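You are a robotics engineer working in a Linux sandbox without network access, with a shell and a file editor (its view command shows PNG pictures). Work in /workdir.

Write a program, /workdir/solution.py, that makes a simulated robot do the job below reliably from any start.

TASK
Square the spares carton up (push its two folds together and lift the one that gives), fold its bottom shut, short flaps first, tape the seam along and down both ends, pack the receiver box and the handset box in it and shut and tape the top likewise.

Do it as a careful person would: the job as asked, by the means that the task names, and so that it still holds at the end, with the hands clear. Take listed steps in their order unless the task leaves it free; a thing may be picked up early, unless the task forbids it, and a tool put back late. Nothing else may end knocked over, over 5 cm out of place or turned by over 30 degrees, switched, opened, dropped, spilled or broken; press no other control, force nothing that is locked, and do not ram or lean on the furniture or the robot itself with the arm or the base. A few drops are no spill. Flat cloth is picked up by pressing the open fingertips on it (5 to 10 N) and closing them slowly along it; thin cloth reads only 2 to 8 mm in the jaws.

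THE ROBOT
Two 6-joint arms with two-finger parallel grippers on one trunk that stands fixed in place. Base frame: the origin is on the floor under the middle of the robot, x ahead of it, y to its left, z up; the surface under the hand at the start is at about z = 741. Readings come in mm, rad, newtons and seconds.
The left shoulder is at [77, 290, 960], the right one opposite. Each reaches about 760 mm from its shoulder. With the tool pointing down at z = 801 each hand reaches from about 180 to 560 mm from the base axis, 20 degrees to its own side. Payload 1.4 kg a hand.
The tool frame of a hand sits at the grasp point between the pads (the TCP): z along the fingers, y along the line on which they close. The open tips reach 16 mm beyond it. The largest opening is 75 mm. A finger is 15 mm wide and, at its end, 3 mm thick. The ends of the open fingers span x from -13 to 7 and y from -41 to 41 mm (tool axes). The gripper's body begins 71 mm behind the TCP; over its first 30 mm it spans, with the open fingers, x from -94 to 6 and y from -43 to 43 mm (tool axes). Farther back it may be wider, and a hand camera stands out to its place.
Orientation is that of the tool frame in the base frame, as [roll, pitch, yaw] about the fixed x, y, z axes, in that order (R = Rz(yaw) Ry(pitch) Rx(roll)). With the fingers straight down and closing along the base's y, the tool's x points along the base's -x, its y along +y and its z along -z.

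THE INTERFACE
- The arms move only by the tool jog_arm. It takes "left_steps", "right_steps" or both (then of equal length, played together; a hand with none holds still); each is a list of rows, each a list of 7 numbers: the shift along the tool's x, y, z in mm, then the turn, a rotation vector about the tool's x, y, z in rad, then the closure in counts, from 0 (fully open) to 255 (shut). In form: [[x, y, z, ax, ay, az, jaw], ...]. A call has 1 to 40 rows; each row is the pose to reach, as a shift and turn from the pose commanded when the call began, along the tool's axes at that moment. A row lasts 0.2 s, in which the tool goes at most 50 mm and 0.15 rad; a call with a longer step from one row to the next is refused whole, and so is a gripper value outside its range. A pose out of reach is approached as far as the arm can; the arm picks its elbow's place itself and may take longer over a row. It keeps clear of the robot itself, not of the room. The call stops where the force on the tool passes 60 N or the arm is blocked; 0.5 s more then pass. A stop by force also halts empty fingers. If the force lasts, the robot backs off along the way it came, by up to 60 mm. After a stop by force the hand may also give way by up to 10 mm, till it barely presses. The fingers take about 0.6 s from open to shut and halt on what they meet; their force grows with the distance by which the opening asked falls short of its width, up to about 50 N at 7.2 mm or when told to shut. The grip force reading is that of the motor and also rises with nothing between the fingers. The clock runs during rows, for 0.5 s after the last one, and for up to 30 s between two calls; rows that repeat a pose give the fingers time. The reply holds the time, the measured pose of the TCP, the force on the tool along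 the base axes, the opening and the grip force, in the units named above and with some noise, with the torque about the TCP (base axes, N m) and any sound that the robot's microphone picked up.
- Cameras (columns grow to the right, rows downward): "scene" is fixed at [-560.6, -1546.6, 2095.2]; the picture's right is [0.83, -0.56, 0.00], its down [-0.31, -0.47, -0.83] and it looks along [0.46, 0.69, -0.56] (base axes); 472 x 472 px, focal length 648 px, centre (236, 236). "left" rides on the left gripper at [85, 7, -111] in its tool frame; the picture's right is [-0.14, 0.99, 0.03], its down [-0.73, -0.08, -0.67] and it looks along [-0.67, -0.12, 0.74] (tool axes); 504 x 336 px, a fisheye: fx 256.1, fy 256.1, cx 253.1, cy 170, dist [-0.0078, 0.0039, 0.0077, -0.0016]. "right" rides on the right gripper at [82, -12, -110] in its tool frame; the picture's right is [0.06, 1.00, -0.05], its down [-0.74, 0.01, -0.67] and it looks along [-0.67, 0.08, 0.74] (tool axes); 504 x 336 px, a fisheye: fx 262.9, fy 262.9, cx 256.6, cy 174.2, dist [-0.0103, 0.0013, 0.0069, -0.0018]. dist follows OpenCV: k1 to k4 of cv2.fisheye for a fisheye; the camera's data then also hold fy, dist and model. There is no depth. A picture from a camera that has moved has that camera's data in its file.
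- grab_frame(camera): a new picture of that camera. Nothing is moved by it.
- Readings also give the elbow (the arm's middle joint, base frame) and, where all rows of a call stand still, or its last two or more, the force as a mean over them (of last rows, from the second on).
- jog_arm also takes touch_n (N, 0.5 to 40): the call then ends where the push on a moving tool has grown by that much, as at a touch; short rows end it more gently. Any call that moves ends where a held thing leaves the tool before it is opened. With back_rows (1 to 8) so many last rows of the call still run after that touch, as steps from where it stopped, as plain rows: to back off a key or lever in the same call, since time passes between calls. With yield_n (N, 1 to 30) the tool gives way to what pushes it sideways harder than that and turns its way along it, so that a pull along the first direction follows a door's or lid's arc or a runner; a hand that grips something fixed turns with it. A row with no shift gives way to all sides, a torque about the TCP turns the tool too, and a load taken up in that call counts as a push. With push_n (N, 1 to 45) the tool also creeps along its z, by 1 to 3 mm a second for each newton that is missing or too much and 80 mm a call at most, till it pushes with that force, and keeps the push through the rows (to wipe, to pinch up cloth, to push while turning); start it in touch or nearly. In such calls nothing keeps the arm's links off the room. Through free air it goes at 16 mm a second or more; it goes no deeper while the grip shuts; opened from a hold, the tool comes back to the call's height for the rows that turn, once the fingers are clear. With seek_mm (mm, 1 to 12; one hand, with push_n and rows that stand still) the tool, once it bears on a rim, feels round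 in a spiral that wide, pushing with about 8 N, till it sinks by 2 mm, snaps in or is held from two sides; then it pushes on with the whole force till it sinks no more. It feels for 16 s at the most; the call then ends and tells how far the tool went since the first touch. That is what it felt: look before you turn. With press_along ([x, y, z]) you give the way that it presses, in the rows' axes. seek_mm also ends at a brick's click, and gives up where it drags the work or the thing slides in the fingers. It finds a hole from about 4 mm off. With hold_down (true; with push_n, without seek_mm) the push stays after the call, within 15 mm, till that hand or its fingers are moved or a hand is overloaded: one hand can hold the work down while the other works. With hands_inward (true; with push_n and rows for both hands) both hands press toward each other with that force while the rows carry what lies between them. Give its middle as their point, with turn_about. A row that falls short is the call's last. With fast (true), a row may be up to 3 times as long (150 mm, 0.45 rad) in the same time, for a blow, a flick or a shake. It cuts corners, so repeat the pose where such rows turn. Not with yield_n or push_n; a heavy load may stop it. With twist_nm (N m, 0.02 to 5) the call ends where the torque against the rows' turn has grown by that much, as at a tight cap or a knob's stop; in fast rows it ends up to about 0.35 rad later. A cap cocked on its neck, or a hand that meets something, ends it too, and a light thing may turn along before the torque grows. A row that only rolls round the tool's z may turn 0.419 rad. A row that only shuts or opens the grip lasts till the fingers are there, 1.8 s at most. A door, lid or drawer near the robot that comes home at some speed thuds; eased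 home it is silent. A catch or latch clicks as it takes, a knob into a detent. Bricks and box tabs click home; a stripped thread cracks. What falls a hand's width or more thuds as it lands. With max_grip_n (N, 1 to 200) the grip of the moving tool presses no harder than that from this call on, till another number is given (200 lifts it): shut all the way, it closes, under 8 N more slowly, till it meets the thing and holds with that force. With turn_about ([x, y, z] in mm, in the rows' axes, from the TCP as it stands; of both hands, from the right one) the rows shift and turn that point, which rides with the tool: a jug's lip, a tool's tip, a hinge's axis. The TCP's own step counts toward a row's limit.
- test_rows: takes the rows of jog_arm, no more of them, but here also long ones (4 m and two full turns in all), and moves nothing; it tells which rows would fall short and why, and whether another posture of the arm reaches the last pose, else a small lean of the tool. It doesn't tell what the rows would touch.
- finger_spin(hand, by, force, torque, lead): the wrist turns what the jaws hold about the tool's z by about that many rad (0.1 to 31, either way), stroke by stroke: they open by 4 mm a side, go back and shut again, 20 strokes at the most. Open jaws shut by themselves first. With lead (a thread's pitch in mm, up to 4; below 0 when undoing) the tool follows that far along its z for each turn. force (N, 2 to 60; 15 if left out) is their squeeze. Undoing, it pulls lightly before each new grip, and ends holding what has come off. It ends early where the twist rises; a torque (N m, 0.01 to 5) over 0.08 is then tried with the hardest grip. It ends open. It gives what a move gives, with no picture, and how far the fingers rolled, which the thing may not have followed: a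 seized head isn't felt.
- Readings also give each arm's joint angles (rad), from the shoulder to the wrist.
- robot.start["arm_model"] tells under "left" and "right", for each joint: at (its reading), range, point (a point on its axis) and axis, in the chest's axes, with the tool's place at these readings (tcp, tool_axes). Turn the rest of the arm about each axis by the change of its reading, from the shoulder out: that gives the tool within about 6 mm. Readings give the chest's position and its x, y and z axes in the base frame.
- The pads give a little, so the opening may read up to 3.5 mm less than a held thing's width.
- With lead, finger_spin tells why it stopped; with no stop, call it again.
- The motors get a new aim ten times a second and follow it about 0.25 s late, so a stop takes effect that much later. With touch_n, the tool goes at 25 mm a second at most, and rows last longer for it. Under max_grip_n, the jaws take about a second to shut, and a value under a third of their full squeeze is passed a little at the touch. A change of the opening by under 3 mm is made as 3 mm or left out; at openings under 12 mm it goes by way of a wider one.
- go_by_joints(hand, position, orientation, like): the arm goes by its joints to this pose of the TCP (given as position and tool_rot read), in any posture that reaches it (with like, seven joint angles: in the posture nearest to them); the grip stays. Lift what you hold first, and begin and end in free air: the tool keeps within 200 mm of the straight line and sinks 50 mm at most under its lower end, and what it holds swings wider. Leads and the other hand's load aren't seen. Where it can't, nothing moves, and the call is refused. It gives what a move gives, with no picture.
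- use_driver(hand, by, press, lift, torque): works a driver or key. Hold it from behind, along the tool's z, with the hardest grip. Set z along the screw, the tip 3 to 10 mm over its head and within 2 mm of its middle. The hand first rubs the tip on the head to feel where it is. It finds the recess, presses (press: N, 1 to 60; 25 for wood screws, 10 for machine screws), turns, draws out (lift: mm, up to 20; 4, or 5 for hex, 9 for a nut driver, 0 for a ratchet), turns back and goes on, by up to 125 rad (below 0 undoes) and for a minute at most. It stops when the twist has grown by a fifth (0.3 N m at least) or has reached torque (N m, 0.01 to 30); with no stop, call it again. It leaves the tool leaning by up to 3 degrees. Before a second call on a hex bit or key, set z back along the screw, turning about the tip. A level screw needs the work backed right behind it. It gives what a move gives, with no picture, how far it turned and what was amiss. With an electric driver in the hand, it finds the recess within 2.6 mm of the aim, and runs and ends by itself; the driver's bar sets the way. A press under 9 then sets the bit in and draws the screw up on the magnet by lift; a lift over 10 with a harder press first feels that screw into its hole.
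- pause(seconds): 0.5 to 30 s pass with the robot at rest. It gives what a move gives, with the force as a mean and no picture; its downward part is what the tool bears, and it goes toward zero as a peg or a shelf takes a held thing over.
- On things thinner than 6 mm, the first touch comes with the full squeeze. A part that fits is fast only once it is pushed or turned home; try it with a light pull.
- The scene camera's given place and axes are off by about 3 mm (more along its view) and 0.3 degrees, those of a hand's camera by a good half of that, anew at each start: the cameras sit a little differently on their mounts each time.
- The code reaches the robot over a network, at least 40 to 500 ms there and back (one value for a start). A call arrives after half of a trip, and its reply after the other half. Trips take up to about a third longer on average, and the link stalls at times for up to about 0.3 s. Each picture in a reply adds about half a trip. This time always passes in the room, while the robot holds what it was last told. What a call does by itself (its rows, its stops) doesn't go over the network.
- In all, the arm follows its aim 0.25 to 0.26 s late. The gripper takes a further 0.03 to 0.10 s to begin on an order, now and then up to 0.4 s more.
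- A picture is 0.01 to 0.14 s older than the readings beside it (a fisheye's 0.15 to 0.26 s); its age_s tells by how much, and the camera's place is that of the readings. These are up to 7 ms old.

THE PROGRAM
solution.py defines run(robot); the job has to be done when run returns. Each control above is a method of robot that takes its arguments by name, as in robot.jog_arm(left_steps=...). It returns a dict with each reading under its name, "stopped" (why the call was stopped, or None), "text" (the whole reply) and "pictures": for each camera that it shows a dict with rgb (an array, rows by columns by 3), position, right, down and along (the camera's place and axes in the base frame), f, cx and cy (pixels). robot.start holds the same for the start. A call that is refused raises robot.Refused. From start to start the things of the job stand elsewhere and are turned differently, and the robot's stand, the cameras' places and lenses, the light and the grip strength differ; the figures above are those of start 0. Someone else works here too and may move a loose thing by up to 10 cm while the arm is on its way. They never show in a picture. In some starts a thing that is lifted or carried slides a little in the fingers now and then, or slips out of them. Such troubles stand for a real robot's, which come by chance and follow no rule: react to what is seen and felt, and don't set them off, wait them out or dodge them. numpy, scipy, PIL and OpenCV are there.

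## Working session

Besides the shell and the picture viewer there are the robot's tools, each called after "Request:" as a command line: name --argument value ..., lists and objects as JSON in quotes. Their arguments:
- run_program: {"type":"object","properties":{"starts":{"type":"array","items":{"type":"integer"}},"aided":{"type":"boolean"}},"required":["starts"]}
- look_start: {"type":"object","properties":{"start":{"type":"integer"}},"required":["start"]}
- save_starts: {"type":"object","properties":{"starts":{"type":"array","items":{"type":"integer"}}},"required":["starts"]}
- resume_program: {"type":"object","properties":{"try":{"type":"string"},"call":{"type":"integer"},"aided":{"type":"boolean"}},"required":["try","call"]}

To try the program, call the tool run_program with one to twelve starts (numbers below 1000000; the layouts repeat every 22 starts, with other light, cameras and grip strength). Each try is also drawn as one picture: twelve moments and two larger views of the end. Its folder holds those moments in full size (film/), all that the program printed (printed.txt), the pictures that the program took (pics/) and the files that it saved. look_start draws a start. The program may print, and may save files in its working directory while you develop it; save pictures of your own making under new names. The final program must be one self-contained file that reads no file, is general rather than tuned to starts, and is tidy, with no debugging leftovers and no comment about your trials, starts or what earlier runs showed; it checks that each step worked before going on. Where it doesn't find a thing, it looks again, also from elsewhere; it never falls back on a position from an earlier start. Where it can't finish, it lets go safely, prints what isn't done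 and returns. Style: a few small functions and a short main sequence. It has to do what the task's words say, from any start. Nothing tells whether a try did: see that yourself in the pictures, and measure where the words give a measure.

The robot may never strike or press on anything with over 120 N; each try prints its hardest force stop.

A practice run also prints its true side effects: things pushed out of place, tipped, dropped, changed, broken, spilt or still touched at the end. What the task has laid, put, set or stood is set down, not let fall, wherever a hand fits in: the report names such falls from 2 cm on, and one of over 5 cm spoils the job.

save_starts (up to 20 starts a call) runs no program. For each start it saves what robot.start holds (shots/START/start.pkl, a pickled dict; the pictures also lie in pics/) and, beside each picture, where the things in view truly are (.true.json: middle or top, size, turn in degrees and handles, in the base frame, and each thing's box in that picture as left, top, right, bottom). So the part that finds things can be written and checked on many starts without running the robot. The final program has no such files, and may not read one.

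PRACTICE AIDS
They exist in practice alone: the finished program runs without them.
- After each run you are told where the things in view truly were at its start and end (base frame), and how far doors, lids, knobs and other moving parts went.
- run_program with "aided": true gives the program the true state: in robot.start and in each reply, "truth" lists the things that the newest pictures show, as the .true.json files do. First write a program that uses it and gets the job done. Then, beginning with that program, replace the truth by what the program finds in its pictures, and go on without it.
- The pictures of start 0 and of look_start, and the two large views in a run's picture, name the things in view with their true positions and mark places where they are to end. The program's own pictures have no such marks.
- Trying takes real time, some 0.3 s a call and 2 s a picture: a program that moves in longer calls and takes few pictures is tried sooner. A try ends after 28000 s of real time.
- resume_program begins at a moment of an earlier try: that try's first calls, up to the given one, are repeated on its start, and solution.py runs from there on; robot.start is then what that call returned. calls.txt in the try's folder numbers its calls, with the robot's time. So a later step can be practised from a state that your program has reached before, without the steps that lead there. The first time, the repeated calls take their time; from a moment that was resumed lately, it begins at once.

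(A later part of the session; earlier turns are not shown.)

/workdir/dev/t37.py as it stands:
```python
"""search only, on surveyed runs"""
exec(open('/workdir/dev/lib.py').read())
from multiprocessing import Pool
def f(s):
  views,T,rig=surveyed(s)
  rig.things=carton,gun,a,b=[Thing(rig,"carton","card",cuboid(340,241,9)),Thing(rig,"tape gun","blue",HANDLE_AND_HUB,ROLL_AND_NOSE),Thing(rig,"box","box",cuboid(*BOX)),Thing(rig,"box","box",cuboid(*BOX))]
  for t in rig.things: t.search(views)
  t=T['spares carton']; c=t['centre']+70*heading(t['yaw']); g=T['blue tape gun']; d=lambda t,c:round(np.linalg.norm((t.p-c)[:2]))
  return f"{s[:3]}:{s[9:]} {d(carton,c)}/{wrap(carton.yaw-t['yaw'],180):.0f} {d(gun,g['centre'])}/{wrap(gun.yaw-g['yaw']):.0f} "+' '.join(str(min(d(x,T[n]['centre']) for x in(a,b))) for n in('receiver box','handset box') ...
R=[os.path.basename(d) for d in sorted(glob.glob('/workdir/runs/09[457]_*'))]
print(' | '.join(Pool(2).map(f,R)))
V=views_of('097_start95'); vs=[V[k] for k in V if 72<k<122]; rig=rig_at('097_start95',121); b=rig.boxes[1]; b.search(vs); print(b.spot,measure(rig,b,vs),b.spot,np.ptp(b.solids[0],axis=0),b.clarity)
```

```bash
cd /workdir/dev; cat see.py find.py
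```

```text
class View:
    """A picture of a hand's camera, and where it was taken from."""

    def __init__(self, hand):
        picture = hand.rig.robot.grab_frame(camera=hand.side)["pictures"][hand.side]
        p, R = hand.reading()
        self.side, self.joints, self.rgb = hand.side, hand.joints_now() - hand.zero, picture["rgb"]
        self.place = R.T @ (picture["position"] - p)
        self.axes = R.T @ np.c_[picture["right"], picture["down"], picture["along"]]
        self.focal, self.centre = np.array([picture["f"], picture["fy"]]), np.array([picture["cx"], picture["cy"]]) - 0.5
        self.lens = np.r_[picture["dist"][::-1], 1]
        self.grid = np.dstack(np.indices(self.rgb.shape[:2])[::-1])
        self.correct(hand)

    def correct(self, hand):
        p, R = forward(hand.shoulder, self.joints + hand.zero)
        self.p, self.R = p + R @ (self.place + hand.mount[:3]), R @ spin(np.radians(hand.mount[3:])) @ self.axes

    def pixels(self, points):
        d = (points - self.p) @ self.R
        across = np.linalg.norm(d[..., :2], axis=-1, keepdims=True) + 1e-9
        angle = np.arctan2(across, d[..., 2:])
        return self.centre + self.focal * d[..., :2] / across * angle * np.polyval(self.lens, np.minimum(angle, 1.4) ** 2)

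    def rays(self, pixels):
        """Directions of these pixels in the camera's axes."""
        d = (pixels - self.centre) / self.focal
        angle = radius = np.linalg.norm(d, axis=-1, keepdims=True) + 1e-9
        for _ in range(4):
            angle = radius / np.polyval(self.lens, angle ** 2)
        return np.concatenate([d / radius * np.sin(angle), np.cos(angle)], -1)

    def sample(self, image, points):
        """The values of an image of this view at a grid of points; 0 outside of it."""
        return cv2.remap(image.astype(np.float32), self.pixels(points).astype(np.float32), None, cv2.INTER_LINEAR)

    def on_fingers(self, pixels):
        """Which of these pixels show the camera's own shut hand."""
        rays = self.rays(pixels) @ self.axes.T
        _, y, z = np.moveaxis(self.place + rays * (15 - self.place[0]) / np.minimum(rays[..., :1], -1e-3), -1, 0)
        return (z < 10) & (abs(y) < np.where(z < -58, 54, 10 - 0.35 * z))


def refine(misfit, start, spread, scales):
    """Robust least squares: small values, of about `spread`, that make the misfits small on ever finer scales."""
    x, firmness = np.array(start, float), np.asarray(spread, float) ** -2
    for scale in scales:
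        r = misfit(x)
        J = np.transpose([(misfit(x + 1e-3 * e) - r) / 1e-3 for e in np.eye(len(x))])
        w = (scale + r * r / scale) ** -2
        x = x - np.linalg.solve(J.T * w @ J + np.diag(firmness), J.T @ (w * r) + firmness * x)
    return x


def features(view):
    grey = cv2.createCLAHE(2, (4, 4)).apply(cv2.cvtColor(view.rgb, cv2.COLOR_RGB2GRAY))
    points, looks = cv2.SIFT_create(1500, contrastThreshold=0.02).detectAndCompute(grey, None)
    if not points:
        return np.zeros((0, 3)), np.zeros((0, 128))
    pixels = np.array([point.pt for point in points]) - 0.25
    free = ~view.on_fingers(pixels)
    return view.rays(pixels)[free], np.sqrt(looks / looks.sum(1, keepdims=True))[free]


def shared_features(views):
    """All features (view number and ray), and the pairs of them that look alike."""
    rays, looks = zip(*map(features, views))
    first, pairs = np.cumsum([0, *map(len, rays)]), []
    for i, j in itertools.combinations(range(len(views)), 2):
        if min(len(rays[i]), len(rays[j])) > 2:
            unlike = 1 - looks[i] @ looks[j].T
            best, two = unlike.argmin(1), np.partition(unlike, 1, axis=1)
            clear = (two[:, 0] < 0.64 * two[:, 1]) & (unlike.argmin(0)[best] == np.arange(len(best)))
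            pairs.append([first[i] + np.flatnonzero(clear), first[j] + best[clear]])
    return np.repeat(np.arange(len(views)), np.diff(first)), np.vstack(rays), np.hstack(pairs)


def crossings(starts, rays, spot):
    """For each ray, the point where all rays to its spot meet best."""
    across = np.eye(3) - rays[:, :, None] * rays[:, None]
    A, b = np.zeros((spot.max() + 1, 3, 3)) + 1e-9 * np.eye(3), np.zeros((spot.max() + 1, 3, 1))
    np.add.at(A, spot, across)
    np.add.at(b, spot, across @ starts[..., None])
    return np.linalg.solve(A, b)[spot, :, 0]


def calibrate(rig, views):
    """Find the joints' zeros and the seats of shoulders and cameras with which the rays to shared spots meet."""
    seen_in, rays, pairs = shared_features(views)
    focal, spread = views[0].focal[0], np.repeat([3, 3, 2, 0.2, 3, 3, 2, 0.2, 3, 0.3], 3)[:-1]

    def cameras(x, which, shift=0):
        for hand, (zero, mount) in zip(rig.hands, x[:24].reshape(2, 2, 6)):
            hand.zero, hand.mount = zero, mount
            hand.shoulder = SHOULDER[hand.side][0] + hand.sign * x[24:27] + shift, turn([*x[27:], 0], hand.sign)
        for view in views:
            view.correct(getattr(rig, view.side))
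        return np.array([view.p for view in views])[seen_in[which]], np.array([view.R for view in views])[seen_in[which]]

    def pair_misfit(x):
        (p, q), R = cameras(x, pairs)
        a, b = np.einsum("knab,knb->kna", R, rays[pairs])
        a_side, b_side = np.cross(q - p, a), np.cross(q - p, b)
        return focal * (a_side * b).sum(1) / np.sqrt((a_side ** 2 + b_side ** 2).sum(1))

    def spot_misfit(x):
        p, R = cameras(x, used)
        to_spot = unit(crossings(p, np.einsum("nab,nb->na", R, rays[used]), spot[used]) - p)
        return focal * (np.einsum("nab,na->nb", R, to_spot) - rays[used]).ravel()

    x = refine(pair_misfit, 0 * spread, np.r_[spread[:24], spread[24:] / 100], np.repeat([20, 8, 3, 1.5], 3))
    pairs = pairs[:, abs(pair_misfit(x)) < 1.5]
    spot = connected_components(coo_matrix((pairs[0] >= 0, tuple(pairs)), (len(rays),) * 2), directed=False)[1]
    used = np.bincount(spot)[spot] > 2
    check(used.sum() > 200, "the hands' pictures do not agree")
    x = refine(spot_misfit, x, spread / 3, [3, 2, 1, 1, 0.5, 0.5, 0.5])
    cameras(x, used)
    # A shift of both arms alike does not show in the pictures: choose it so that readings hold near the work.
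    work = [(hand, np.array([430, 100 * hand.sign, 780])) for hand in rig.hands]
    cameras(x, used, np.mean([p - forward(hand.shoulder, hand.true_joints(p, pointing(0)))[0] for hand, p in work], 0))


SETTLING = 5
SURVEY = [(15, 0, 10, 75, 0, 0), (-15, 30, -50, 75, -35, 10), (-5, 30, -30, 75, -60, -75), (-40, -35, 25, 45, 10, -50),
          (-50, -15, 25, 75, 50, 35), (-50, -30, 15, 75, 30, 100), (-25, 15, -40, 75, -10, 100),
          (-20, 40, -50, 75, 15, 60), (40, -35, 15, 45, -40, 100), (35, -30, 60, 0, -70, 75), (35, 15, 55, -60, -45, 80),
          (-5, 22, 45, -57, -70, -90), (35, -15, 40, 65, -65, 5), (50, 0, 10, 75, 0, 0), (20, 15, -10, 75, 0, 0),
          (-25, 15, -10, 75, 0, 0)]


def posture(hand, joints):
    """The aim that these joint angles give the left hand, or its mirror image for the right."""
    return Aim(*forward(hand.shoulder, np.multiply(joints, [hand.sign, 1, 1, 1, hand.sign, hand.sign])), 0)


def look(rig, postures):
    """The pictures that the empty hands take in these postures."""
    hands, views = [hand for hand in rig.hands if not hand.weight], []
    for joints in postures:
        rig.swing({hand: posture(hand, joints) for hand in hands}, rest=SETTLING)
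        views += [View(hand) for hand in hands]
    return views


def survey(rig):
    """Look at the bench from many sides with both hands, and calibrate the arms by these pictures."""
    for hand in rig.hands:
        hand.anchor()
    views = look(rig, SURVEY)
    calibrate(rig, views)
    for hand in rig.hands:
        hand.aim = hand.now()
    return views


CELL = 5
BENCH = np.dstack(np.meshgrid(np.arange(150.0, 900, CELL), np.arange(-950.0, 700, CELL), [0.0], indexing="ij"))


def tints(view):
    """How red, how blue and how bright each pixel is, on a log scale."""
    red, green, blue = np.log(cv2.GaussianBlur(view.rgb.astype(np.float32), (0, 0), 0.7) + 4).transpose(2, 0, 1)
    return np.dstack([red - green, blue - green, np.maximum(green, np.maximum(red, blue))])


def mosaic(views, image, points):
    """For each of a grid of points, the median of what the views' images show there."""
    shown = []
    for view in views:
        hidden = (view.sample(~view.on_fingers(view.grid), points) < 0.99) | (unit(points - view.p)[..., 2] > -0.4)
        values = np.atleast_3d(view.sample(image(view), points))
        shown.append(np.ma.array(values, mask=np.broadcast_to(hidden[..., None], values.shape)))
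    return np.ma.median(np.ma.stack(shown), axis=0).filled(np.nan).squeeze()


class Colours:
    """Tells things by their tint against the table's. Each test gives an image from -1 (no) to 1 (yes)."""

    def __init__(self, views, height):
        self.table, self.warmth = {}, {}
        for side in ("left", "right"):
            cells = mosaic([view for view in views if view.side == side], tints, BENCH + height * Z)
            cells = cells[(abs(BENCH[..., 0] - 500) < 140) & (abs(BENCH[..., 1] + 150) < 480) & np.isfinite(cells[..., 0])]
            warmth = cells[:, 0] - cells[:, 1]
            low = np.percentile(warmth, 30)
            self.table[side] = np.median(cells[warmth < low + 0.15], 0)
            self.warmth[side] = np.median(warmth[warmth > low + 0.3]) - self.table[side] @ [1, -1, 0]

    def of(self, view):
        """Red and blue against the table's, warmth against the card's, and whether it is not the dark robot."""
        red, blue, bright = (tints(view) - self.table[view.side]).transpose(2, 0, 1)
        warm = (red - blue) / self.warmth[view.side]
        return red, blue, warm, (bright > -0.6) | (red < 0.05) | (warm > 0.7) | (warm < -0.4)

    def card(self, view):
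        _, _, warm, lit = self.of(view)
        return lit * np.clip(4 * (warm - 0.5), -1, 1)

    def blue(self, view):
        red, blue, _, lit = self.of(view)
        return lit * np.clip(8 * np.minimum(blue - 0.2, blue - red - 0.08), -1, 1)

    def box(self, view):
        red, blue, warm, lit = self.of(view)
        return lit * np.clip(np.minimum(20 * (np.maximum(red, blue) - 0.1), 4 * (0.6 - warm)), -1, 1)

    def bare(self, view):
        red, blue, _, lit = self.of(view)
        return lit * np.clip(20 * (0.09 - np.maximum(abs(red), abs(blue))), -1, 1)


def block(xs, ys, zs):
    return np.array(list(itertools.product(xs, ys, zs)), float)


def disc(x, y, radius, zs):
    return np.array([[x, y, z] + radius * heading(a) for a in range(0, 360, 20) for z in zs])


def placed(solids, x, y, z, yaw):
    return [solid @ turn(Z, -yaw) + [x, y, z] for solid in solids]


def fit(views, colour, shape, guess, spread):
    """The values, within `spread` of `guess`, for which the convex solids of `shape` best cover this colour.

    Also gives how clearly (up to 1) the colour ends at their outline.
    """
    middle, half = np.vstack(shape(*guess)).mean(0), 320
    views = [view for view in views if (abs(view.pixels(middle) - view.centre) < 1.2 * view.centre).all()] or views
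    views = sorted(views, key=lambda view: np.linalg.norm(middle - view.p))[:10]
    grid = np.dstack([*np.indices((2 * half, 2 * half))[::-1] - half, np.full((2 * half, 2 * half), half)])
    axes = [tool_axes(middle - view.p, view.R[:, 1]) for view in views]
    images = [view.sample(colour(view), view.p + grid @ R.T) for view, R in zip(views, axes)]

    def covers(x):
        solids = shape(*x)
        for view, R, image in zip(views, axes, images):
            ahead = [(solid - view.p) @ R for solid in solids]
            corners = [np.int32(16 * half * (1 + d[:, :2] / np.maximum(d[:, 2:], 20))) for d in ahead]
            left, top, wide, high = np.array(cv2.boundingRect(np.vstack(corners))) // 16
            left, top = np.clip([left - 7, top - 7], 0, 2 * half - 1)
            part = image[top:top + high + 16, left:left + wide + 16]
            mask = np.zeros(part.shape, np.uint8)
            for points in corners:
                cv2.fillConvexPoly(mask, cv2.convexHull(points - np.int32([16 * left, 16 * top])), 1, shift=4)
            yield part, mask

    best = differential_evolution(lambda x: -sum((part * mask).sum() for part, mask in covers(x)),
                                  np.c_[np.subtract(guess, spread), np.add(guess, spread)], x0=guess,
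                                  popsize=10, maxiter=80, tol=0, atol=2, polish=False, seed=0).x
    votes = []
    for part, mask in covers(best):
        depth = cv2.distanceTransform(mask, cv2.DIST_L2, 3) - cv2.distanceTransform(1 - mask, cv2.DIST_L2, 3)
        votes += list((part * np.sign(depth))[abs(abs(depth) - 4.5) < 2])
    return best, np.sum(votes) / (np.abs(votes).sum() + 200)


def footprint(solids, yaw, margin=0):
    """The cells round their origin that lie within this margin of the solids."""
    beside = np.ones((121, 121), np.uint8)
    for solid in placed(solids, 0, 0, 0, yaw):
        cv2.fillConvexPoly(beside, cv2.convexHull(np.int32(solid[:, 1::-1] / CELL + 60.5)), 0)
    return np.float32(cv2.distanceTransform(beside, cv2.DIST_L2, 3) <= margin / CELL)


def cuboid(length, width, height):
    return [block((-length / 2, length / 2), (-width / 2, width / 2), (0, height))]


class Thing:
    """Something on the table: convex solids of a named colour, the rest of it, and their origin and heading.

    What can be carried has a point to grip it by, the force (N) for that grip and a weight (N).
    """

    def __init__(self, rig, name, colour, solids, rest=(), grip=(0, 0, 24), force=12, weight=1.7):
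        self.rig, self.name, self.colour, self.solids, self.rest = rig, name, colour, solids, list(rest)
        self.p, self.yaw, self.grip, self.force, self.weight = 0 * Z, 0, grip, force, weight

    @property
    def across(self):
        return np.ptp(self.solids[0][:, 1])

    @property
    def spot(self):
        return np.array([*self.p[:2], self.yaw])

    def is_at(self, spot, mm=30, deg=10):
        return np.linalg.norm(self.p[:2] - spot[:2]) < mm and abs(wrap(self.yaw - spot[2])) < deg

    def at(self, x=0, y=0, z=0):
        return self.p + turn(Z, self.yaw) @ [x, y, z]

    def put_at(self, spot):
        self.p, self.yaw = np.array([*spot[:2], self.rig.table]), spot[2]

    def covers(self, margin):
        """The cells of the bench within this margin of the thing."""
        origin = np.float32(abs(BENCH - self.p + 1e-6)[..., :2].max(-1) < CELL / 2)
        return cv2.filter2D(origin, -1, footprint(self.solids + self.rest, self.yaw + 180, margin), borderType=0) > 0.5

    def shows(self, view):
        """The test of its colour, undecided where the other things are and, for the low things, off the table."""
        image = np.float32(getattr(self.rig.colours, self.colour)(view))
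        if self is not self.rig.carton:
            rays = view.rays(view.grid) @ view.R.T
            points = view.p + rays * (self.rig.table - view.p[2]) / np.minimum(rays[..., 2:], -0.01)
            image *= cv2.remap(self.rig.top, np.float32((points - BENCH[0, 0])[..., 1::-1] / CELL), None, cv2.INTER_LINEAR)
        for other in set(self.rig.things) - {self}:
            for solid in placed(other.solids + other.rest, *other.p, other.yaw) * (other is not self.rig.carton):
                if (unit(solid - view.p) @ view.R[:, 2] > 0.2).all():
                    cv2.fillConvexPoly(image, cv2.convexHull(np.int32(view.pixels(solid))), 0)
        return image

    def search(self, views):
        """Put it roughly where its colour has its outline, the rest of it is brown and the table round it is bare."""
        points = BENCH + (self.rig.table + 0.7 * np.vstack(self.solids)[:, 2].max()) * Z
        own, brown = cells = np.nan_to_num([mosaic(views, getattr(self.rig.colours, colour), points)
                                            for colour in (self.colour, "card")]).clip(0) * self.rig.top
        for other in set(self.rig.things) - {self}:
            cells[:, other.covers(15)] = 0

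        def score(yaw):
            near, far = (footprint(self.solids + self.rest, yaw, margin) for margin in (25, 45))
            return (cv2.filter2D(own, -1, footprint(self.solids, yaw)) + cv2.filter2D(brown, -1, footprint(self.rest, yaw)) / 3
                    - cv2.filter2D(cells.max(0), -1, far - near))

        scores = np.array([score(yaw) for yaw in range(0, 360, 5)])
        step, row, column = np.unravel_index(scores.argmax(), scores.shape)
        self.p, self.yaw = BENCH[row, column] + self.rig.table * Z, wrap(5 * step)

    def locate(self, views, within=(30, 30, 15), shape=None, sizes=(), spread=()):
        """Fit its place and heading, and the sizes of `shape`, to the views. Gives the sizes, or None if unclear."""
        shape = shape or (lambda: self.solids)
        (x, y, yaw, *sizes), self.clarity = fit(
            views, self.shows, lambda x, y, yaw, *sizes: placed(shape(*sizes), x, y, self.rig.table, yaw),
            [*self.p[:2], self.yaw, *sizes], [*within, *spread])
        if self.clarity < 0.5 or (abs(self.p[:2] - [x, y]) > 0.93 * within[0]).any():
            return None
        self.p, self.yaw, self.solids = np.array([x, y, self.rig.table]), yaw, shape(*sizes)
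        return sizes


BOX, BOX_SPREAD = (126, 46, 40), (28, 20, 20)
HANDLE_AND_HUB = [block((-154, -26), (-28, -6), (12, 46)), disc(36, 8.5, 35.5, (52, 55))]
ROLL_AND_NOSE = [disc(36, 8.5, 54, (0, 58)), block((20, 153), (-62, -20), (0, 58))]
ROLLER, GUN_GRIP = np.array([142, -51, 29]), (-50, -17, 26)


def table_top(rig, views):
    """Which cells of the bench lie on the table (1) and which beside it (0)."""
    bare = np.uint8(mosaic(views, rig.colours.bare, BENCH + rig.table * Z) > 0)
    patches, _ = cv2.findContours(cv2.erode(bare, np.ones((3, 3))), cv2.RETR_EXTERNAL, cv2.CHAIN_APPROX_SIMPLE)
    return cv2.fillConvexPoly(np.float32(0 * bare), cv2.convexHull(max(patches, key=cv2.contourArea)), 1)


def measure(rig, thing, views):
    """Whether the views show the thing clearly. A box, which may lie on any long face, is sized anew."""
    size = (cuboid, BOX, BOX_SPREAD) if thing in rig.boxes else ()
    return thing.locate(views, (30, 30, 15), *size) is not None


def find_things(rig):
    """Find the table, the carton, the tape gun and the boxes."""
    views, rig.table = survey(rig), 741
    rig.colours = Colours(views, rig.table)
    rig.top = table_top(rig, views)
    rig.things = carton, rig.gun, *rig.boxes = [
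        Thing(rig, "carton", "card", cuboid(340, 241, 9)),
        Thing(rig, "tape gun", "blue", HANDLE_AND_HUB, ROLL_AND_NOSE, GUN_GRIP, 200, 4),
        Thing(rig, "box", "box", cuboid(*BOX)), Thing(rig, "box", "box", cuboid(*BOX))]
    rig.carton = carton
    carton.search(views)
    rig.table = fit(views, rig.colours.card, lambda *x: placed(carton.solids, *x), [*carton.p, carton.yaw], [20, 20, 20, 8])[0][2]
    rig.top = table_top(rig, views)
    for thing in rig.things:
        thing.search(views)
    for thing in rig.things + rig.boxes:
        check(measure(rig, thing, views), f"the {thing.name} is not to be seen")
        thing.home = thing.spot
    # The slits between the upper flaps lie nearer to the fold that stays down.
    across = np.r_[-115:-55:3, 55:115:3]
    points = np.array([[carton.at(along, y, 9) for y in across] for along in np.r_[-40:-20, 20:40]])
    near, far = np.nanmean(mosaic(views, tints, points)[..., 2], axis=1).reshape(2, -1).min(1)
    carton.yaw = wrap(carton.yaw + 180 * (far < near))
    rig.boxes.sort(key=lambda box: np.nanmean(mosaic(views, tints, BENCH[box.covers(0)][None] + box.at(z=30) * Z) @ [0, -2, 1]))
    rig.boxes[0].name, rig.boxes[1].name = "receiver box", "handset box"
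```

```bash
cd /workdir/dev; cat handle.py; sed -n 1,200p job.py
```

```text
ASIDE = 15, -10, 5, 75, 0, 0
PARKING, BESIDE_WORK, BETWEEN_HANDS = (420, 350), (440, 230), (420, -20)
DRAG_TILT = 68


def grips(hand, thing, spots, most_tilt=20):
    """Aims for one and the same grip on the thing at two spots, with the hand as upright as can be."""
    def at(x, y, yaw, half, lean, along):
        p = [x, y, hand.rig.table] + turn(Z, yaw) @ (thing.grip + along * X)
        for tilt in sorted(range(-most_tilt, most_tilt + 1, 4), key=abs):
            aim = Aim(p, turn(heading(yaw), tilt) @ pointing(yaw, lean, half), 75, at=0 * Z)
            if hand.room(aim.shifted(15 * Z)) > 5:
                return abs(tilt) + abs(lean) / 4, aim
        return np.inf, None

    ends, leans, alongs = (0, 180), range(-50, 51, 10), [0]
    if thing is hand.rig.gun:
        ends, leans = [0], (10, 20, 30, 40)
    elif most_tilt == DRAG_TILT:
        ends, alongs = [0], (-42, 42)
    options = [(*at(*spots[0], *way), *at(*(spots[1] + end * Z), *way))
               for end, *way in itertools.product(ends, (0, 180), leans, alongs)]
    return min(options, key=lambda option: sum(option[::2]))[1::2]


def looking_at(hand, grip):
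    """An aim from which the camera sees the grip's place. The elbow stays bent, since a straight arm reads badly."""
    joints = hand.joints(hand.eased(grip.shifted(grip.R @ [40, 0, -120] + 25 * Z)))
    p, R = forward(hand.shoulder, joints + max(0, -40 - joints[2]) * np.array([0, -0.5, 1, -0.5, 0, 0]))
    return grip.but(p=p, R=R)


def grasp(rig, hand, force):
    rig.play({hand: [hand.aim.but(width=0)] * 6}, max_grip_n=force)


def take(rig, hand, thing, grip):
    """Look at the thing from close by, and grasp it by the aim that `grip` then gives."""
    rig.swing({hand: looking_at(hand, grip())}, rest=SETTLING)
    check(thing.locate([View(hand)]) is not None, f"the {thing.name} is not where it was")
    aim = grip()
    rig.swing({hand: aim.back(90).shifted(25 * Z)})
    rig.move({hand: [aim.back(45), aim]}, rest=2)
    check(hand.off() < 15, f"the fingers do not get round the {thing.name}")
    grasp(rig, hand, thing.force)
    check(-10 < hand.width() - thing.across < 22, f"the {thing.name} is not in the fingers")
    hand.weight, hand.weight_at, hand.taken_at = thing.weight, (thing.at(z=25) - aim.p) @ aim.R, aim


def release(rig, hand, aim):
    hand.weight = 0
    rig.move({hand: aim}, rest=3)
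    rig.move({hand: [aim.back(45), looking_at(hand, aim)]}, rest=SETTLING)


def put(rig, hand, aim):
    """Set what the hand holds down by this aim."""
    rig.swing({hand: aim.shifted(70 * Z, width=0)})
    rig.move({hand: [aim.shifted(30 * Z, width=0), aim.shifted(-2 * Z, width=0)]})
    release(rig, hand, aim)


def carry(rig, hand, thing, spot, drag=False):
    """Carry the thing to the spot, or drag it there with the hand aslant, which reaches farther."""
    def aims():
        pair = grips(hand, thing, (thing.spot, spot), DRAG_TILT if drag else 20)
        check(all(pair), f"the {thing.name} is out of reach")
        aslant = max(pair, key=lambda aim: aim.R[2, 2])
        return [aim.shifted(4 * Z, R=aslant.R, width=min(75, thing.across + 32)) for aim in pair] if drag else pair

    if thing.is_at(spot, 20):
        return
    rig.swing({other: posture(other, ASIDE) for other in rig.hands if other is not hand})
    take(rig, hand, thing, lambda: aims()[0])
    if drag:
        rig.move({hand: aims()[1].but(width=0)}, 60)
        release(rig, hand, aims()[1])
    else:
        rig.move({hand: hand.aim.shifted(70 * Z)})
        put(rig, hand, aims()[1])
    thing.put_at(spot)
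    check(thing.locate([View(hand)], (50, 50, 30)) is not None, f"the {thing.name} is not where it was put")


def nearer(hand, spot, mm):
    return spot + mm * unit((hand.shoulder[0] - spot) * (X + Y))


def within_reach(hand, thing, place):
    """The place, or one so much nearer to the shoulder that the hand can lift the thing from it."""
    spots = (nearer(hand, place, mm) for mm in (0, *range(60, 300, 30)))
    return next((spot for spot in spots if all(grips(hand, thing, (spot, spot), 12))), place)


def move_gun(rig, spot):
    right, gun = rig.right, rig.gun
    carry(rig, right, gun, within_reach(right, gun, gun.spot), drag=True)
    carry(rig, right, gun, within_reach(right, gun, spot))
    if not gun.is_at(spot, 35, 180):
        carry(rig, right, gun, (*spot[:2], gun.yaw), drag=True)


def free_spot(rig, box, near):
    """The spot nearest to this point where the box lies on the table, clear of its edges and the other things."""
    free = rig.top.copy()
    for other in set(rig.things) - {box}:
        free[other.covers(15)] = 0
    fits = cv2.filter2D(1 - free, -1, footprint(box.solids, 0, 10)) < 0.5
    check(fits.any(), "there is no room on the table")
    return min(BENCH[fits], key=lambda p: np.linalg.norm(p[:2] - near) + 10 * max(0, near[1] - 30 - p[1]))


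def park(rig, box, near):
    """Put the box near this point on the left. The right hand passes it on if the left cannot grip it well."""
    def lifts(hand):
        return all(grips(hand, box, (box.spot, between), 8))

    def tilt(hand):
        aim, _ = grips(hand, box, (box.spot, box.spot), DRAG_TILT)
        return abs(aim.R[2, 1]) if aim else 1

    between = free_spot(rig, box, BETWEEN_HANDS)
    for _ in range(3):
        if not any(map(lifts, rig.hands)):
            hand = min(rig.hands, key=tilt)
            carry(rig, hand, box, nearer(hand, box.spot, 80), drag=True)
    if lifts(rig.right) and not lifts(rig.left):
        carry(rig, rig.right, box, between)
    carry(rig, rig.left, box, free_spot(rig, box, near))


def put_back(rig, hand):
    if hand.weight:
        put(rig, hand, hand.taken_at)


def let_go(rig):
    """Take the hands off the work, and put back what they carry."""
    for hand in rig.hands:
        hand.weight *= hand.width() > 8
        aim = hand.now().but(push=0 * Z, width=0 if hand.weight else max(hand.width(), 20))
        rig.move({hand: aim}, rest=2)
        aim = aim.back(0 if hand.weight else 30)
        rig.move({hand: [aim, aim.shifted(max(0, rig.table + 270 - aim.tip[2]) * Z)]})
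    for hand in rig.hands:
        if hand.weight:
            rig.swing({hand: hand.taken_at.shifted((hand.aim.p - hand.taken_at.p - 100) * Z, width=0)})
            put(rig, hand, hand.taken_at)


def look_round(rig):
    """Find the tape gun and the boxes anew, wherever they have got to."""
    views = look(rig, SURVEY[::-1])
    for thing in rig.things[1:]:
        if not measure(rig, thing, views):
            thing.search(views)
            measure(rig, thing, views)


WATCH = (10, 10, -35, 75, -55, -95), (25, 0, -30, 75, -65, -80)
FLAT_SPOT, FOLDING_SPOT, TAPING_SPOT = (445, -50, -90), (510, -150, -45), (465, -85, -36)
TUMBLING_SPOT, PACKING_SPOT = (460, -20, -90), (458, 5, -90)
GUN_SPOT, HAND_ON_GUN = (475, -540, 48), pointing(180, -12)
BOTTOM_UP, UPRIGHT = 173, 104
TRIES = 5


def in_turn(steps):
    """The hands' paths through these steps, each of which gives an aim for each hand."""
    steps = list(steps)
    return {hand: [step[hand] for step in steps] for hand in steps[0]}


def work_spot(rig):
    """Where the carton stands between both hands, clear of the table's front edge."""
    edge = BENCH[(rig.top > 0) & (BENCH[..., 1] == 0)][0, 0]
    return np.clip(edge + 90, 460, 505), -10, -90


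def tube(angle):
    """The carton lying on a long wall, with its end walls raised to this angle."""
    lean = 140 * np.array([np.cos(np.radians(angle)), 0, np.sin(np.radians(angle))])
    return [np.vstack([cuboid(206, 241, 6)[0] + share * lean - lean * X / 2 for share in (0, 1)])]


def on_flap(hinge, inward, angle, radius, gap):
    """A point over the outer face of a flap that is folded in by `angle`, and that face's normal."""
    M = turn(np.cross(Z, inward), angle)
    return hinge + M @ (radius * Z - (4 + gap) * inward), -M @ inward


def standing(top, short, near, far):
    """The carton on end, with walls up to `top` and the short and the two long flaps folded in by these angles."""
    plates = cuboid(200, 140, 6) if top == UPRIGHT else []
    for inward, angle in ((X, short), (-X, short), (Y, near), (-Y, far)):
        hinge, across = (top - 5) * Z - inward * [99, 70, 0], np.cross(Z, inward) * [102, 71, 0]
        wall = [hinge - 4 * inward, hinge * (X + Y) - 4 * inward]
        for ends in (wall, [on_flap(hinge, inward, angle, radius, 0)[0] for radius in (0, 70)]):
            plates.append(np.vstack([ends + across, ends - across]))
    return plates


def see_carton(rig, *shape):
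    """Locate the carton from above. Gives the sizes of `shape`."""
    for joints in WATCH:
        sizes = rig.carton.locate(look(rig, [joints]), (130, 130, 50), *shape)
        if sizes is not None:
            return sizes
    raise Trouble("the carton does not look as it should")


def see_flaps(rig, top, near=0, far=0, spread=10):
    return see_carton(rig, lambda *angles: standing(top, *angles), (25, near, far), (65, spread, spread))


def against(hand, place, poses):
    """Aims that keep the open fingers at this corner or side of the carton through these poses, if within reach."""
    size = np.vstack([solid for solid in hand.rig.carton.solids if solid[:, 2].min() < 1]).max(0)
    corner, tall = place[:2].all(), size[2] > 60
    if corner:
        room, pitches = 6, (35, 20, 10) if tall else (0, 10, -10, 20, -20, 30, -30)
    else:
        room, pitches = (1, (35, 20, 10, 0, -10, -20)) if tall else (6, (20, 10, 0))
    for pitch, roll in itertools.product(pitches, (0, 180)):
        way, depth = [], (28 if corner else -7) - 0.6 * tall * (35 - pitch)
        for x, y, yaw in poses:
            inward = heading(yaw + bearing(-place))
            point = [x, y, hand.rig.table + max(2, size[2] - 40)] + turn(Z, yaw) @ (size * place)
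            way.append(tip_at(point + depth * inward, pointing(bearing(inward), pitch, roll), 75, 2 * inward))
        if all(hand.room(aim) > room and hand.sign * unit(aim.push)[1] < -0.45 for aim in way):
            before, after = (aim.shifted(-22 * unit(aim.push), push=0 * Z) for aim in (way[0], way[-1]))
            return [before.shifted(80 * Z), before, *way, after, after.shifted(80 * Z)]


def shove(rig, spot):
    """Slide the carton toward the spot between both hands, or else ahead of the one that reaches it."""
    carton = rig.carton
    start = carton.spot
    by = np.r_[spot[:2] - start[:2], wrap(spot[2] - start[2])]
    plans = [(rig.hands, [*by[:2], np.clip(by[2], -most, most)]) for most in (120, 80, 45, 30, 15)]
    plans.append(([rig.right if by[1] > 0 else rig.left], by * (X + Y) / 2))
    for (hands, step), place, end in itertools.product(plans, (X + Y, X - Y, Y, X), (1, -1)):
        ways = {hand: against(hand, end * hand.sign * place, np.linspace(start, start + step, 6)) for hand in hands}
        if all(ways.values()):
            rig.swing({hand: ways[hand][0] for hand in hands})
            rig.move(ways, 70)
            return carton.put_at(start + step)
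    raise Trouble("the carton is out of reach")


def slide(rig, spot, *tolerances):
    for _ in range(8):
        see_carton(rig)
        if rig.carton.is_at(spot, *tolerances):
            return
        shove(rig, spot)
    raise Trouble("the carton does not slide")


def push_folds(rig, start):
    """Push the folds together, lift the one that gives, and work the creases past square so that they stay."""
    left, right, carton = rig.left, rig.right, rig.carton
    u, origin = heading(carton.yaw), carton.at(-70 * heading(start)[0])

    def stop(along, push=0 * Z, up=0):
        return tip_at(origin + (along - 15) * u + up * Z, pointing(carton.yaw, 50, -90), 0, push)

    def fold(angle, out, up, push=0 * Z, finger=1):
        """The right hand astride the second fold: one finger behind it, the other (-1) over the top."""
        corner = origin + 87 * u + turn(np.cross(u, Z), angle) @ (140 * u)
        return tip_at(corner + out * u + up * Z, pointing(carton.yaw + 180, 22, 90), 70, push, (0, -35 * finger, 16))

    def squeeze(angle, up, force):
        return {left: stop(-102, 0.9 * force * u - (2 + 0.7 * force) * Z), right: fold(angle, -3, up, -force * u)}

    def gives(height):
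        up = height
        for out in (30, 15, -8):
            rig.move({right: fold(start, out, up)}, 40)
            up += 0.7 * (fold(start, out, height).tip - right.now().tip)[2]
        way = [squeeze(*step) for step in ((start, up, 0), (start, up, 7), (8, 4, 18), (16, 0, 18), (30, -6, 12),
                                           (50, -10, 7)) if step[0] >= start]
        for done, step in enumerate(way):
            rig.move(step, 40)
            if right.off() > 25:
                rig.move({right: [step[right].but(push=0 * Z) for step in way[done::-1]]}, 60)
                rig.move({**way[0], right: fold(start, 40, up + 6)})
                return False
        return True

    rig.swing({left: stop(-102, up=60), right: fold(start, 50, 60)})
    rig.move({left: stop(-102, -2 * Z), right: fold(start, 50, -2, -2 * Z)})
    if not start:
        origin[2] = right.now().tip[2]
    check(start > 50 or any(map(gives, [-4] if start else [7, 5, 9])), "the fold does not give")
    rig.move(in_turn(squeeze(max(angle, start), -10, 3.5) for angle in (70, 90, 108)), 40)
    rig.move({right: fold(108, -65, 4, -2 * u - 10 * Z, -1)}, 40)
    rig.move({left: stop(-210, up=15), right: fold(125, -65, 4, -8 * Z, -1)}, 60)
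    rig.move({right: fold(136, -65, 4, -8 * Z, -1)}, 40, rest=10)
    rig.move({right: [fold(angle, -65, 4, finger=-1) for angle in (120, 105, 90)]}, 50)
    rig.move({left: stop(-220, up=150), right: right.aim.shifted(40 * u + 60 * Z)})


def square_up(rig):
    def angle():
        seen, = see_carton(rig, tube, [55], [53])
        return seen * (seen > 5)

    if angle() < 25:
        slide(rig, FLAT_SPOT)
    push_folds(rig, angle())
    check(abs(angle() - 90) < 12, "the carton is not square")


def roll_over(rig, spot, depth, height, pivot, lift):
    """Pinch the end walls at `pivot` (ahead of the middle, above the table) and roll the carton over its far edge."""
    carton = rig.carton
    start, yaw = carton.at(0, depth / 2), carton.yaw
    carton.put_at(spot)
    end = carton.at(0, -height / 2)

    def tips(share, force=0, gap=0, up=0):
        slid = min(1, share / 0.8)
        way = yaw + slid * wrap(carton.yaw - yaw)
        edge, M = start + slid * (end - start) + up * Z, turn(Z, way) @ turn(X, -90 * share)
        # The right tip presses higher than the left, against the creases' pull toward flat.
        return {hand: tip_at(edge + M @ ([0, pivot[0] - depth / 2, pivot[1]] - hand.sign * np.array([104 + gap, 0, 6])),
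                             pointing(way + 90 - 80 * hand.sign, 78, -hand.sign * (55 + 90 * share)),
                             0, force * hand.sign * heading(way)) for hand in rig.hands}

    rig.swing(tips(0, gap=80, up=130))
    rig.move(tips(0, gap=30))
    rig.move(tips(0), 50)
    rig.move(in_turn(tips(share, 6, up=4 * lift * share * (1 - share)) for share in np.linspace(0, 1, 10)), 60)
    rig.move(in_turn([tips(1), tips(1, gap=30)]), 50)
    rig.move(tips(1, gap=80, up=80))


def tumble(rig, spot, depth, height, pivot, lift):
    """Give the carton, which is so deep and so high, a quarter turn away from the robot that ends at the spot."""
    def turned():
        return see_carton(rig, lambda share: cuboid(206, depth + share * (height - depth),
                                                    height + share * (depth - height)), [0.5], [0.5])[0] > 0.5

    if not turned():
        roll_over(rig, spot, depth, height, pivot, lift)
        check(turned(), "the carton has not rolled over")


def fold_short_flaps(rig, top):
    """Fold both short flaps in, then work each one well past level, so that it stays down."""
    carton = rig.carton

    def press(hand, angle, pitch, force=0, radius=50, gap=0):
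        inward = hand.sign * heading(carton.yaw)
        point, normal = on_flap(carton.at(z=top - 6) - 100 * inward, inward, angle, radius, gap)
        return tip_at(point, pointing(bearing(inward) + 2, pitch), 56, -force * normal)
```

```bash
cd /workdir/dev; sed -n 200,490p job.py
```

```text
        return tip_at(point, pointing(bearing(inward) + 2, pitch), 56, -force * normal)

    def both(*args, **kwargs):
        return {hand: press(hand, *args, **kwargs) for hand in rig.hands}

    def overfold(hand, other):
        rig.move({other: press(other, 100, 60, 5, 38)}, 60)
        rig.move({hand: [press(hand, 90, 10, 4), press(hand, 115, 0, 4), press(hand, 140, 0, 4)]}, 60)
        gave = hand.off() < 28
        rig.move({hand: hand.aim}, rest=48 * gave)
        rig.move({hand: [press(hand, 115, 0), press(hand, 95, 10), press(hand, 90, 38)]}, 60)
        rig.move({other: press(other, 90, 60, 0, 38)}, 60)
        return gave

    rig.swing(both(0, 74, radius=130, gap=65))
    rig.move(both(0, 74, radius=44, gap=55))
    rig.move(in_turn(both(angle, pitch, force, 54) for angle, pitch, force in (
        (-25, 74, 0), (0, 74, 0), (8, 74, 3), (15, 74, 5), (30, 63, 7), (65, 38, 6), (90, 38, 5))), 50)
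    check(all(hand.off() < 55 for hand in rig.hands), "the short flaps are blocked")
    to_do = list(itertools.permutations(rig.hands))
    for _ in range(3):
        to_do = [hands for hands in to_do if not overfold(*hands)]
    rig.move({hand: hand.aim.shifted(40 * Z) for hand in rig.hands})
    rig.move(both(0, 60, radius=130, gap=20))
    check(not to_do, "the short flaps stick")


def fold_long_flap(rig, top, side):
    """Pinch the near (0) or far (1) flap at its left end and roll it in. Leaves the carton at the taping spot."""
    left, carton = rig.left, rig.carton

    def pinch(angle, width=0, back=0, force=0):
        inward = heading(carton.yaw + 90 - 180 * side)
        M = turn(np.cross(Z, inward), angle)
        return Aim(carton.at(-91 - back, z=top - 4) - 72 * inward + M @ (54 * Z), M @ pointing(carton.yaw, 70),
                   width, -force * Z, 0 * Z)

    def gives(angle):
        rig.move({left: pinch(angle, force=10)}, 80)
        return left.off() < 26

    rig.swing({left: pinch(0, 36, 70).shifted(60 * Z)})
    rig.move({left: [pinch(0, 36, 55), pinch(0, 36)]})
    grasp(rig, left, 200)
    check(1.5 < left.width() < 7, "the long flap is not in the fingers")
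    carton.put_at(FOLDING_SPOT)
    rig.move({left: pinch(0)})
    folded = all(map(gives, (0, 26, 52, 78)))
    rig.move({left: left.aim}, rest=39 * folded)
    angle = 45 * folded
    rig.move({left: pinch(angle)})
    carton.put_at(TAPING_SPOT if folded else work_spot(rig))
    rig.move({left: [pinch(angle), pinch(angle, 24)]}, rest=2)
    rig.move({left: [pinch(angle, 24, 55), pinch(angle, 24, 55).shifted(90 * Z)]})
    check(folded, "the long flap sticks")


def spread_long_flaps(rig, top):
    """Bend the long flaps outward a little, so that the short ones pass between them."""
    carton = rig.carton

    def tips(along, aside, up, force=0):
        return {hand: tip_at(carton.at(-along * hand.sign, aside * hand.sign, top + up),
                             pointing(carton.yaw + 90 - 70 * hand.sign, 40), 0, force * hand.sign * heading(carton.yaw + 90))
                for hand in rig.hands}

    way = [tips(50, 50, 130), tips(25, 50, 52), tips(0, 66, 52)]
    rig.swing(way[0])
    rig.move(in_turn([*way[1:], tips(0, 75, 52, 3.5)]), 60, rest=5)
    rig.move(in_turn(way[::-1]), 60)


def fold_three_flaps(rig, top):
    if see_flaps(rig, top)[0] < -5:
        spread_long_flaps(rig, top)
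        see_flaps(rig, top)
    fold_short_flaps(rig, top)
    check(see_flaps(rig, top)[0] > 20, "the short flaps do not stay down")
    fold_long_flap(rig, top, 0)


def fold_last_flap(rig, top):
    see_flaps(rig, top, 45)
    fold_long_flap(rig, top, 1)


def lay_tape(rig, top, seat):
    """Hold the long flaps down and roll one strip up the right end, along the seam and down the left end."""
    left, right, carton = rig.left, rig.right, rig.carton
    u, roller_from_grip = heading(carton.yaw), ROLLER - GUN_GRIP + 0.6 * seat

    def roller(along, up, lean, push=0 * Z):
        """The gun with its roller here and its nose down, leaning back by `lean` against the way it goes."""
        R = turn(Z, carton.yaw) @ turn(Y, 90 + lean) @ turn(X, 90) @ HAND_ON_GUN
        return tip_at(carton.at(along, -4 * (along < -100), top + up), R, 0, push, roller_from_grip @ HAND_ON_GUN)

    def astride(up, width, push=0 * Z):
        return tip_at(carton.at(-60, z=top + up), pointing(carton.yaw, 30), width, push)

    def beside(up, push=0 * Z):
        return tip_at(carton.at(-8, 52, top + up), turn(u, -38) @ pointing(carton.yaw, 28), 0, push)

    def stroke(sound, *aims):
        rig.move({right: aims}, 45); tr(rig)
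        check(sound in rig.heard and right.off() < 22, "the tape does not run as it should")
        rig.heard = ""

    rig.heard = ""
    rig.swing({left: astride(85, 72), right: roller(150, 40, 8)})
    rig.move({left: [astride(36, 66), astride(20, 44, -10 * Z), astride(0, 36, -18 * Z)]}, 40)
    check(left.now().tip[2] < left.aim.tip[2] + 10, "the long flaps do not shut")
    slip = seat_of_gun(rig) - seat
    check(np.linalg.norm(slip) < 3.2, "the tape gun has slipped in the fingers")
    roller_from_grip += 1.5 * slip * Z
    rig.move({right: [roller(135, -46, 8), roller(115, -46, 8)]}, 60)
    rig.move({left: astride(0, 36, 4 * u - 18 * Z), right: roller(115, -46, 8, -5 * u)}, 40)
    stroke("rip", roller(115, -6, 8, -5 * u))
    rig.move({left: astride(0, 36, -18 * Z), right: roller(120, -6, 8)}, 40)
    rig.move({right: [roller(120, 28, 8), roller(88, 28, 8), roller(88, 12, 8), roller(88, 12, 8, -6 * Z)]}, 40); tr(rig)
    stroke("rip", roller(20, 12, 8, -6 * Z))
    rig.move({left: [astride(0, 36), astride(20, 36), beside(20), beside(0), beside(0, -20 * Z)]}, 60)
    stroke("rip", roller(-40, 12, -25, -6 * Z), roller(-92, 12, -55, -5 * Z))
    rig.move({right: [roller(-92, 18, -55), roller(-130, 18, -55), roller(-130, -10, -55), roller(-115, -10, -55)]}, 40)
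    rig.move({left: beside(0, -4 * u - 20 * Z), right: roller(-115, -10, -55, 5 * u)}, 40)
    stroke("rip", roller(-115, -42, -55, 5 * u))
    stroke("snap", roller(-115, -42, -35, 5 * u))
    rig.move({left: beside(0, -20 * Z), right: roller(-120, -42, -35)}, 40)
    rig.move({left: [beside(0), beside(80)], right: [roller(-145, -42, -35)] * 2}, 60)
    rig.swing({left: posture(left, WATCH[0])})
    rig.move({right: [roller(-145, 60, -35), roller(150, 60, 8)]})


def seat_of_gun(rig):
    """How far, in its own axes, the hub of the held gun is from where the grip should put it."""
    aim, hub = rig.right.now(), HANDLE_AND_HUB[1] - GUN_GRIP
    seat, clarity = fit([View(rig.right)], rig.colours.blue,
                        lambda *off: [aim.p + (hub + off) @ HAND_ON_GUN @ aim.R.T], (0, 0, 0), (25, 6, 15))
    check(clarity > 0.6 and (abs(seat) < (20, 5, 13)).all(), "the tape gun sits badly in the fingers")
    return seat


def warmth(rig, grid):
    return mosaic(list(map(View, rig.hands)), lambda view: rig.colours.of(view)[2], grid)


def is_taped(rig, top):
    """Whether the seam looks warmer than the card beside it, all along."""
    grid = np.array([[rig.carton.at(along, aside, top) for along in range(-84, 85, 12)] for aside in (0, -50, 50)])
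    seam, near, far = warmth(rig, grid)
    return (seam - (near + far) / 2).min() > 0.12


def tape(rig, top):
    gun, right = rig.gun, rig.right
    move_gun(rig, GUN_SPOT)
    see_flaps(rig, top, 62, 62, 28)
    slide(rig, TAPING_SPOT)
    take(rig, right, gun, lambda: Aim(gun.at(*GUN_GRIP), turn(Z, gun.yaw) @ HAND_ON_GUN, 75, at=0 * Z))
    seat = seat_of_gun(rig)
    rig.move({right: [right.aim.shifted(70 * Z), right.aim.shifted([-60, 60, 190])]})
    see_carton(rig)
    check(rig.carton.is_at(TAPING_SPOT, 40, 12), "the carton has moved")
    lay_tape(rig, top, seat)
    attempt(rig, put_back, right)
    check(see_flaps(rig, top, 62, 62, 28)[2] > 70 and is_taped(rig, top), "the tape does not hold")


def spread_short_flaps(rig):
    """Bend the short flaps outward, so that a hand fits into the carton."""
    carton = rig.carton

    def tips(along, up, force=0):
        return {hand: tip_at(carton.at(-along * hand.sign, 0, UPRIGHT + up), pointing(carton.yaw + 90 - 90 * hand.sign, 40),
                             50, -force * (Z + hand.sign * heading(carton.yaw))) for hand in rig.hands}

    see_flaps(rig, UPRIGHT)
    rig.swing(tips(70, 110))
    rig.move(in_turn([tips(70, 45), tips(110, 38, 2), tips(140, 15, 3)]), 60, rest=5)
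    rig.move(in_turn([tips(110, 50), tips(110, 110)]))
    check(see_flaps(rig, UPRIGHT)[0] < -15, "the short flaps do not stay spread")


def lay_in(rig, box, side):
    """Lay the box along the near (-1) or the far (1) wall, with the hand leaning away from that wall."""
    left, carton = rig.left, rig.carton

    def grip():
        return Aim(box.at(z=30), pointing(wrap(box.yaw, 180), 10), 75, at=0 * Z)

    def inside(up, aside, width=0):
        R = turn(heading(carton.yaw), 15 * side * aside) @ pointing(carton.yaw, 10)
        return Aim(carton.at(10, 44 * side * aside, up), R, width, at=0 * Z)

    if left.room(grip()) < 8:
        park(rig, box, BESIDE_WORK)
    take(rig, left, box, grip)
    rig.move({left: left.aim.shifted(210 * Z)})
    see_carton(rig)
    way = (240, 0), (100, 0), (88, 1), (39, 1)
    rig.swing({left: inside(*way[0])})
    for done, step in enumerate(way[1:]):
        rig.move({left: inside(*step)}, 60)
        if left.off() > 19:
            rig.move({left: [inside(*step) for step in way[done::-1]]}, 60)
            raise Trouble(f"the {box.name} does not go in")
    left.weight, width = 0, left.width() + 8
    rig.move({left: inside(39, 1, width)}, rest=3)
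    rig.move({left: [inside(*step, width) for step in way[-2::-1]]}, 60)


def boxes_inside(rig):
    """How many boxes the open carton holds, by the share of its floor that is not brown."""
    see_carton(rig)
    grid = np.array([[rig.carton.at(along, aside, 40) for along in range(-88, 89, 4)] for aside in range(-44, 57, 4)])
    return round(3 * (warmth(rig, grid) < 0.75).mean())


def pack(rig, box):
    before = rig.boxes.index(box)
    if boxes_inside(rig) <= before:
        lay_in(rig, box, 2 * before - 1)
        check(boxes_inside(rig) > before, f"the {box.name} is not in the carton")
    rig.things.remove(box)


def attempt(rig, step, *details):
    """Do a step. After trouble, let go, look round and try it again."""
    for tried in range(TRIES):
        try:
            if tried:
                let_go(rig)
                look_round(rig)
            return step(rig, *details)
        except Trouble as trouble:
            print(f"Trouble: {trouble}.")
    raise Trouble("a step keeps failing")


def make_room(rig):
    attempt(rig, find_things)
    for box in sorted(rig.boxes, key=lambda box: np.linalg.norm(box.p - rig.left.shoulder[0])):
        attempt(rig, park, box, PARKING)
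    attempt(rig, slide, FLAT_SPOT)
    attempt(rig, move_gun, GUN_SPOT)


def erect(rig):
    attempt(rig, square_up)
    attempt(rig, tumble, work_spot(rig), 241, 146, (-44, 80), 4)


def seal(rig, top):
    for step in (fold_three_flaps, fold_last_flap, tape):
        attempt(rig, step, top)


def fill(rig):
    attempt(rig, slide, TUMBLING_SPOT)
    attempt(rig, tumble, PACKING_SPOT, 146, 174, (-52, 140), 11)
    attempt(rig, tumble, PACKING_SPOT, 174, 146, (-8, 88), 10)
    attempt(rig, slide, PACKING_SPOT, 40, 15)
    attempt(rig, spread_short_flaps)
    for box in rig.boxes:
        attempt(rig, pack, box)


def tidy_up(rig):
    attempt(rig, move_gun, rig.gun.home)


JOB = {"making room": make_room,
       "squaring the carton up": erect,
       "shutting and taping the bottom": lambda rig: seal(rig, BOTTOM_UP),
       "packing the boxes": fill,
       "shutting and taping the top": lambda rig: seal(rig, UPRIGHT),
       "putting the tape gun back": tidy_up}


def run(robot):
    rig, to_do = Rig(robot), list(JOB)
    try:
        while to_do:
            JOB[to_do[0]](rig)
            to_do.pop(0)
        print("The carton is packed and taped.")
    except (Trouble, robot.Refused) as trouble:
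        print(f"Giving up: {trouble}. Not done: {', '.join(to_do)}.")
        with contextlib.suppress(Trouble, robot.Refused):
            let_go(rig)
```

```bash
cd /workdir/dev; sed -i "s/Pool(2).map(f,R)/Pool(2,maxtasksperchild=1).map(f,R,chunksize=1)/" t37.py; timeout 560 python3 t37.py
```

```text
multiprocessing.pool.RemoteTraceback: 
"""
Traceback (most recent call last):
  File "/workdir/dev/t37.py", line 8, in f
    t=T['spares carton']; c=t['centre']+70*heading(t['yaw']); g=T['blue tape gun']; d=lambda t,c:round(np.linalg.norm((t.p-c)[:2]))
      ~^^^^^^^^^^^^^^^^^
KeyError: 'spares carton'
"""

The above exception was the direct cause of the following exception:

Traceback (most recent call last):
  File "/workdir/dev/t37.py", line 11, in <module>
    print(' | '.join(Pool(2,maxtasksperchild=1).map(f,R,chunksize=1)))
                     ~~~~~~~~~~~~~~~~~~~~~~~~~~~~~~^^^^^^^^^^^^^^^^^
KeyError: 'spares carton'
```

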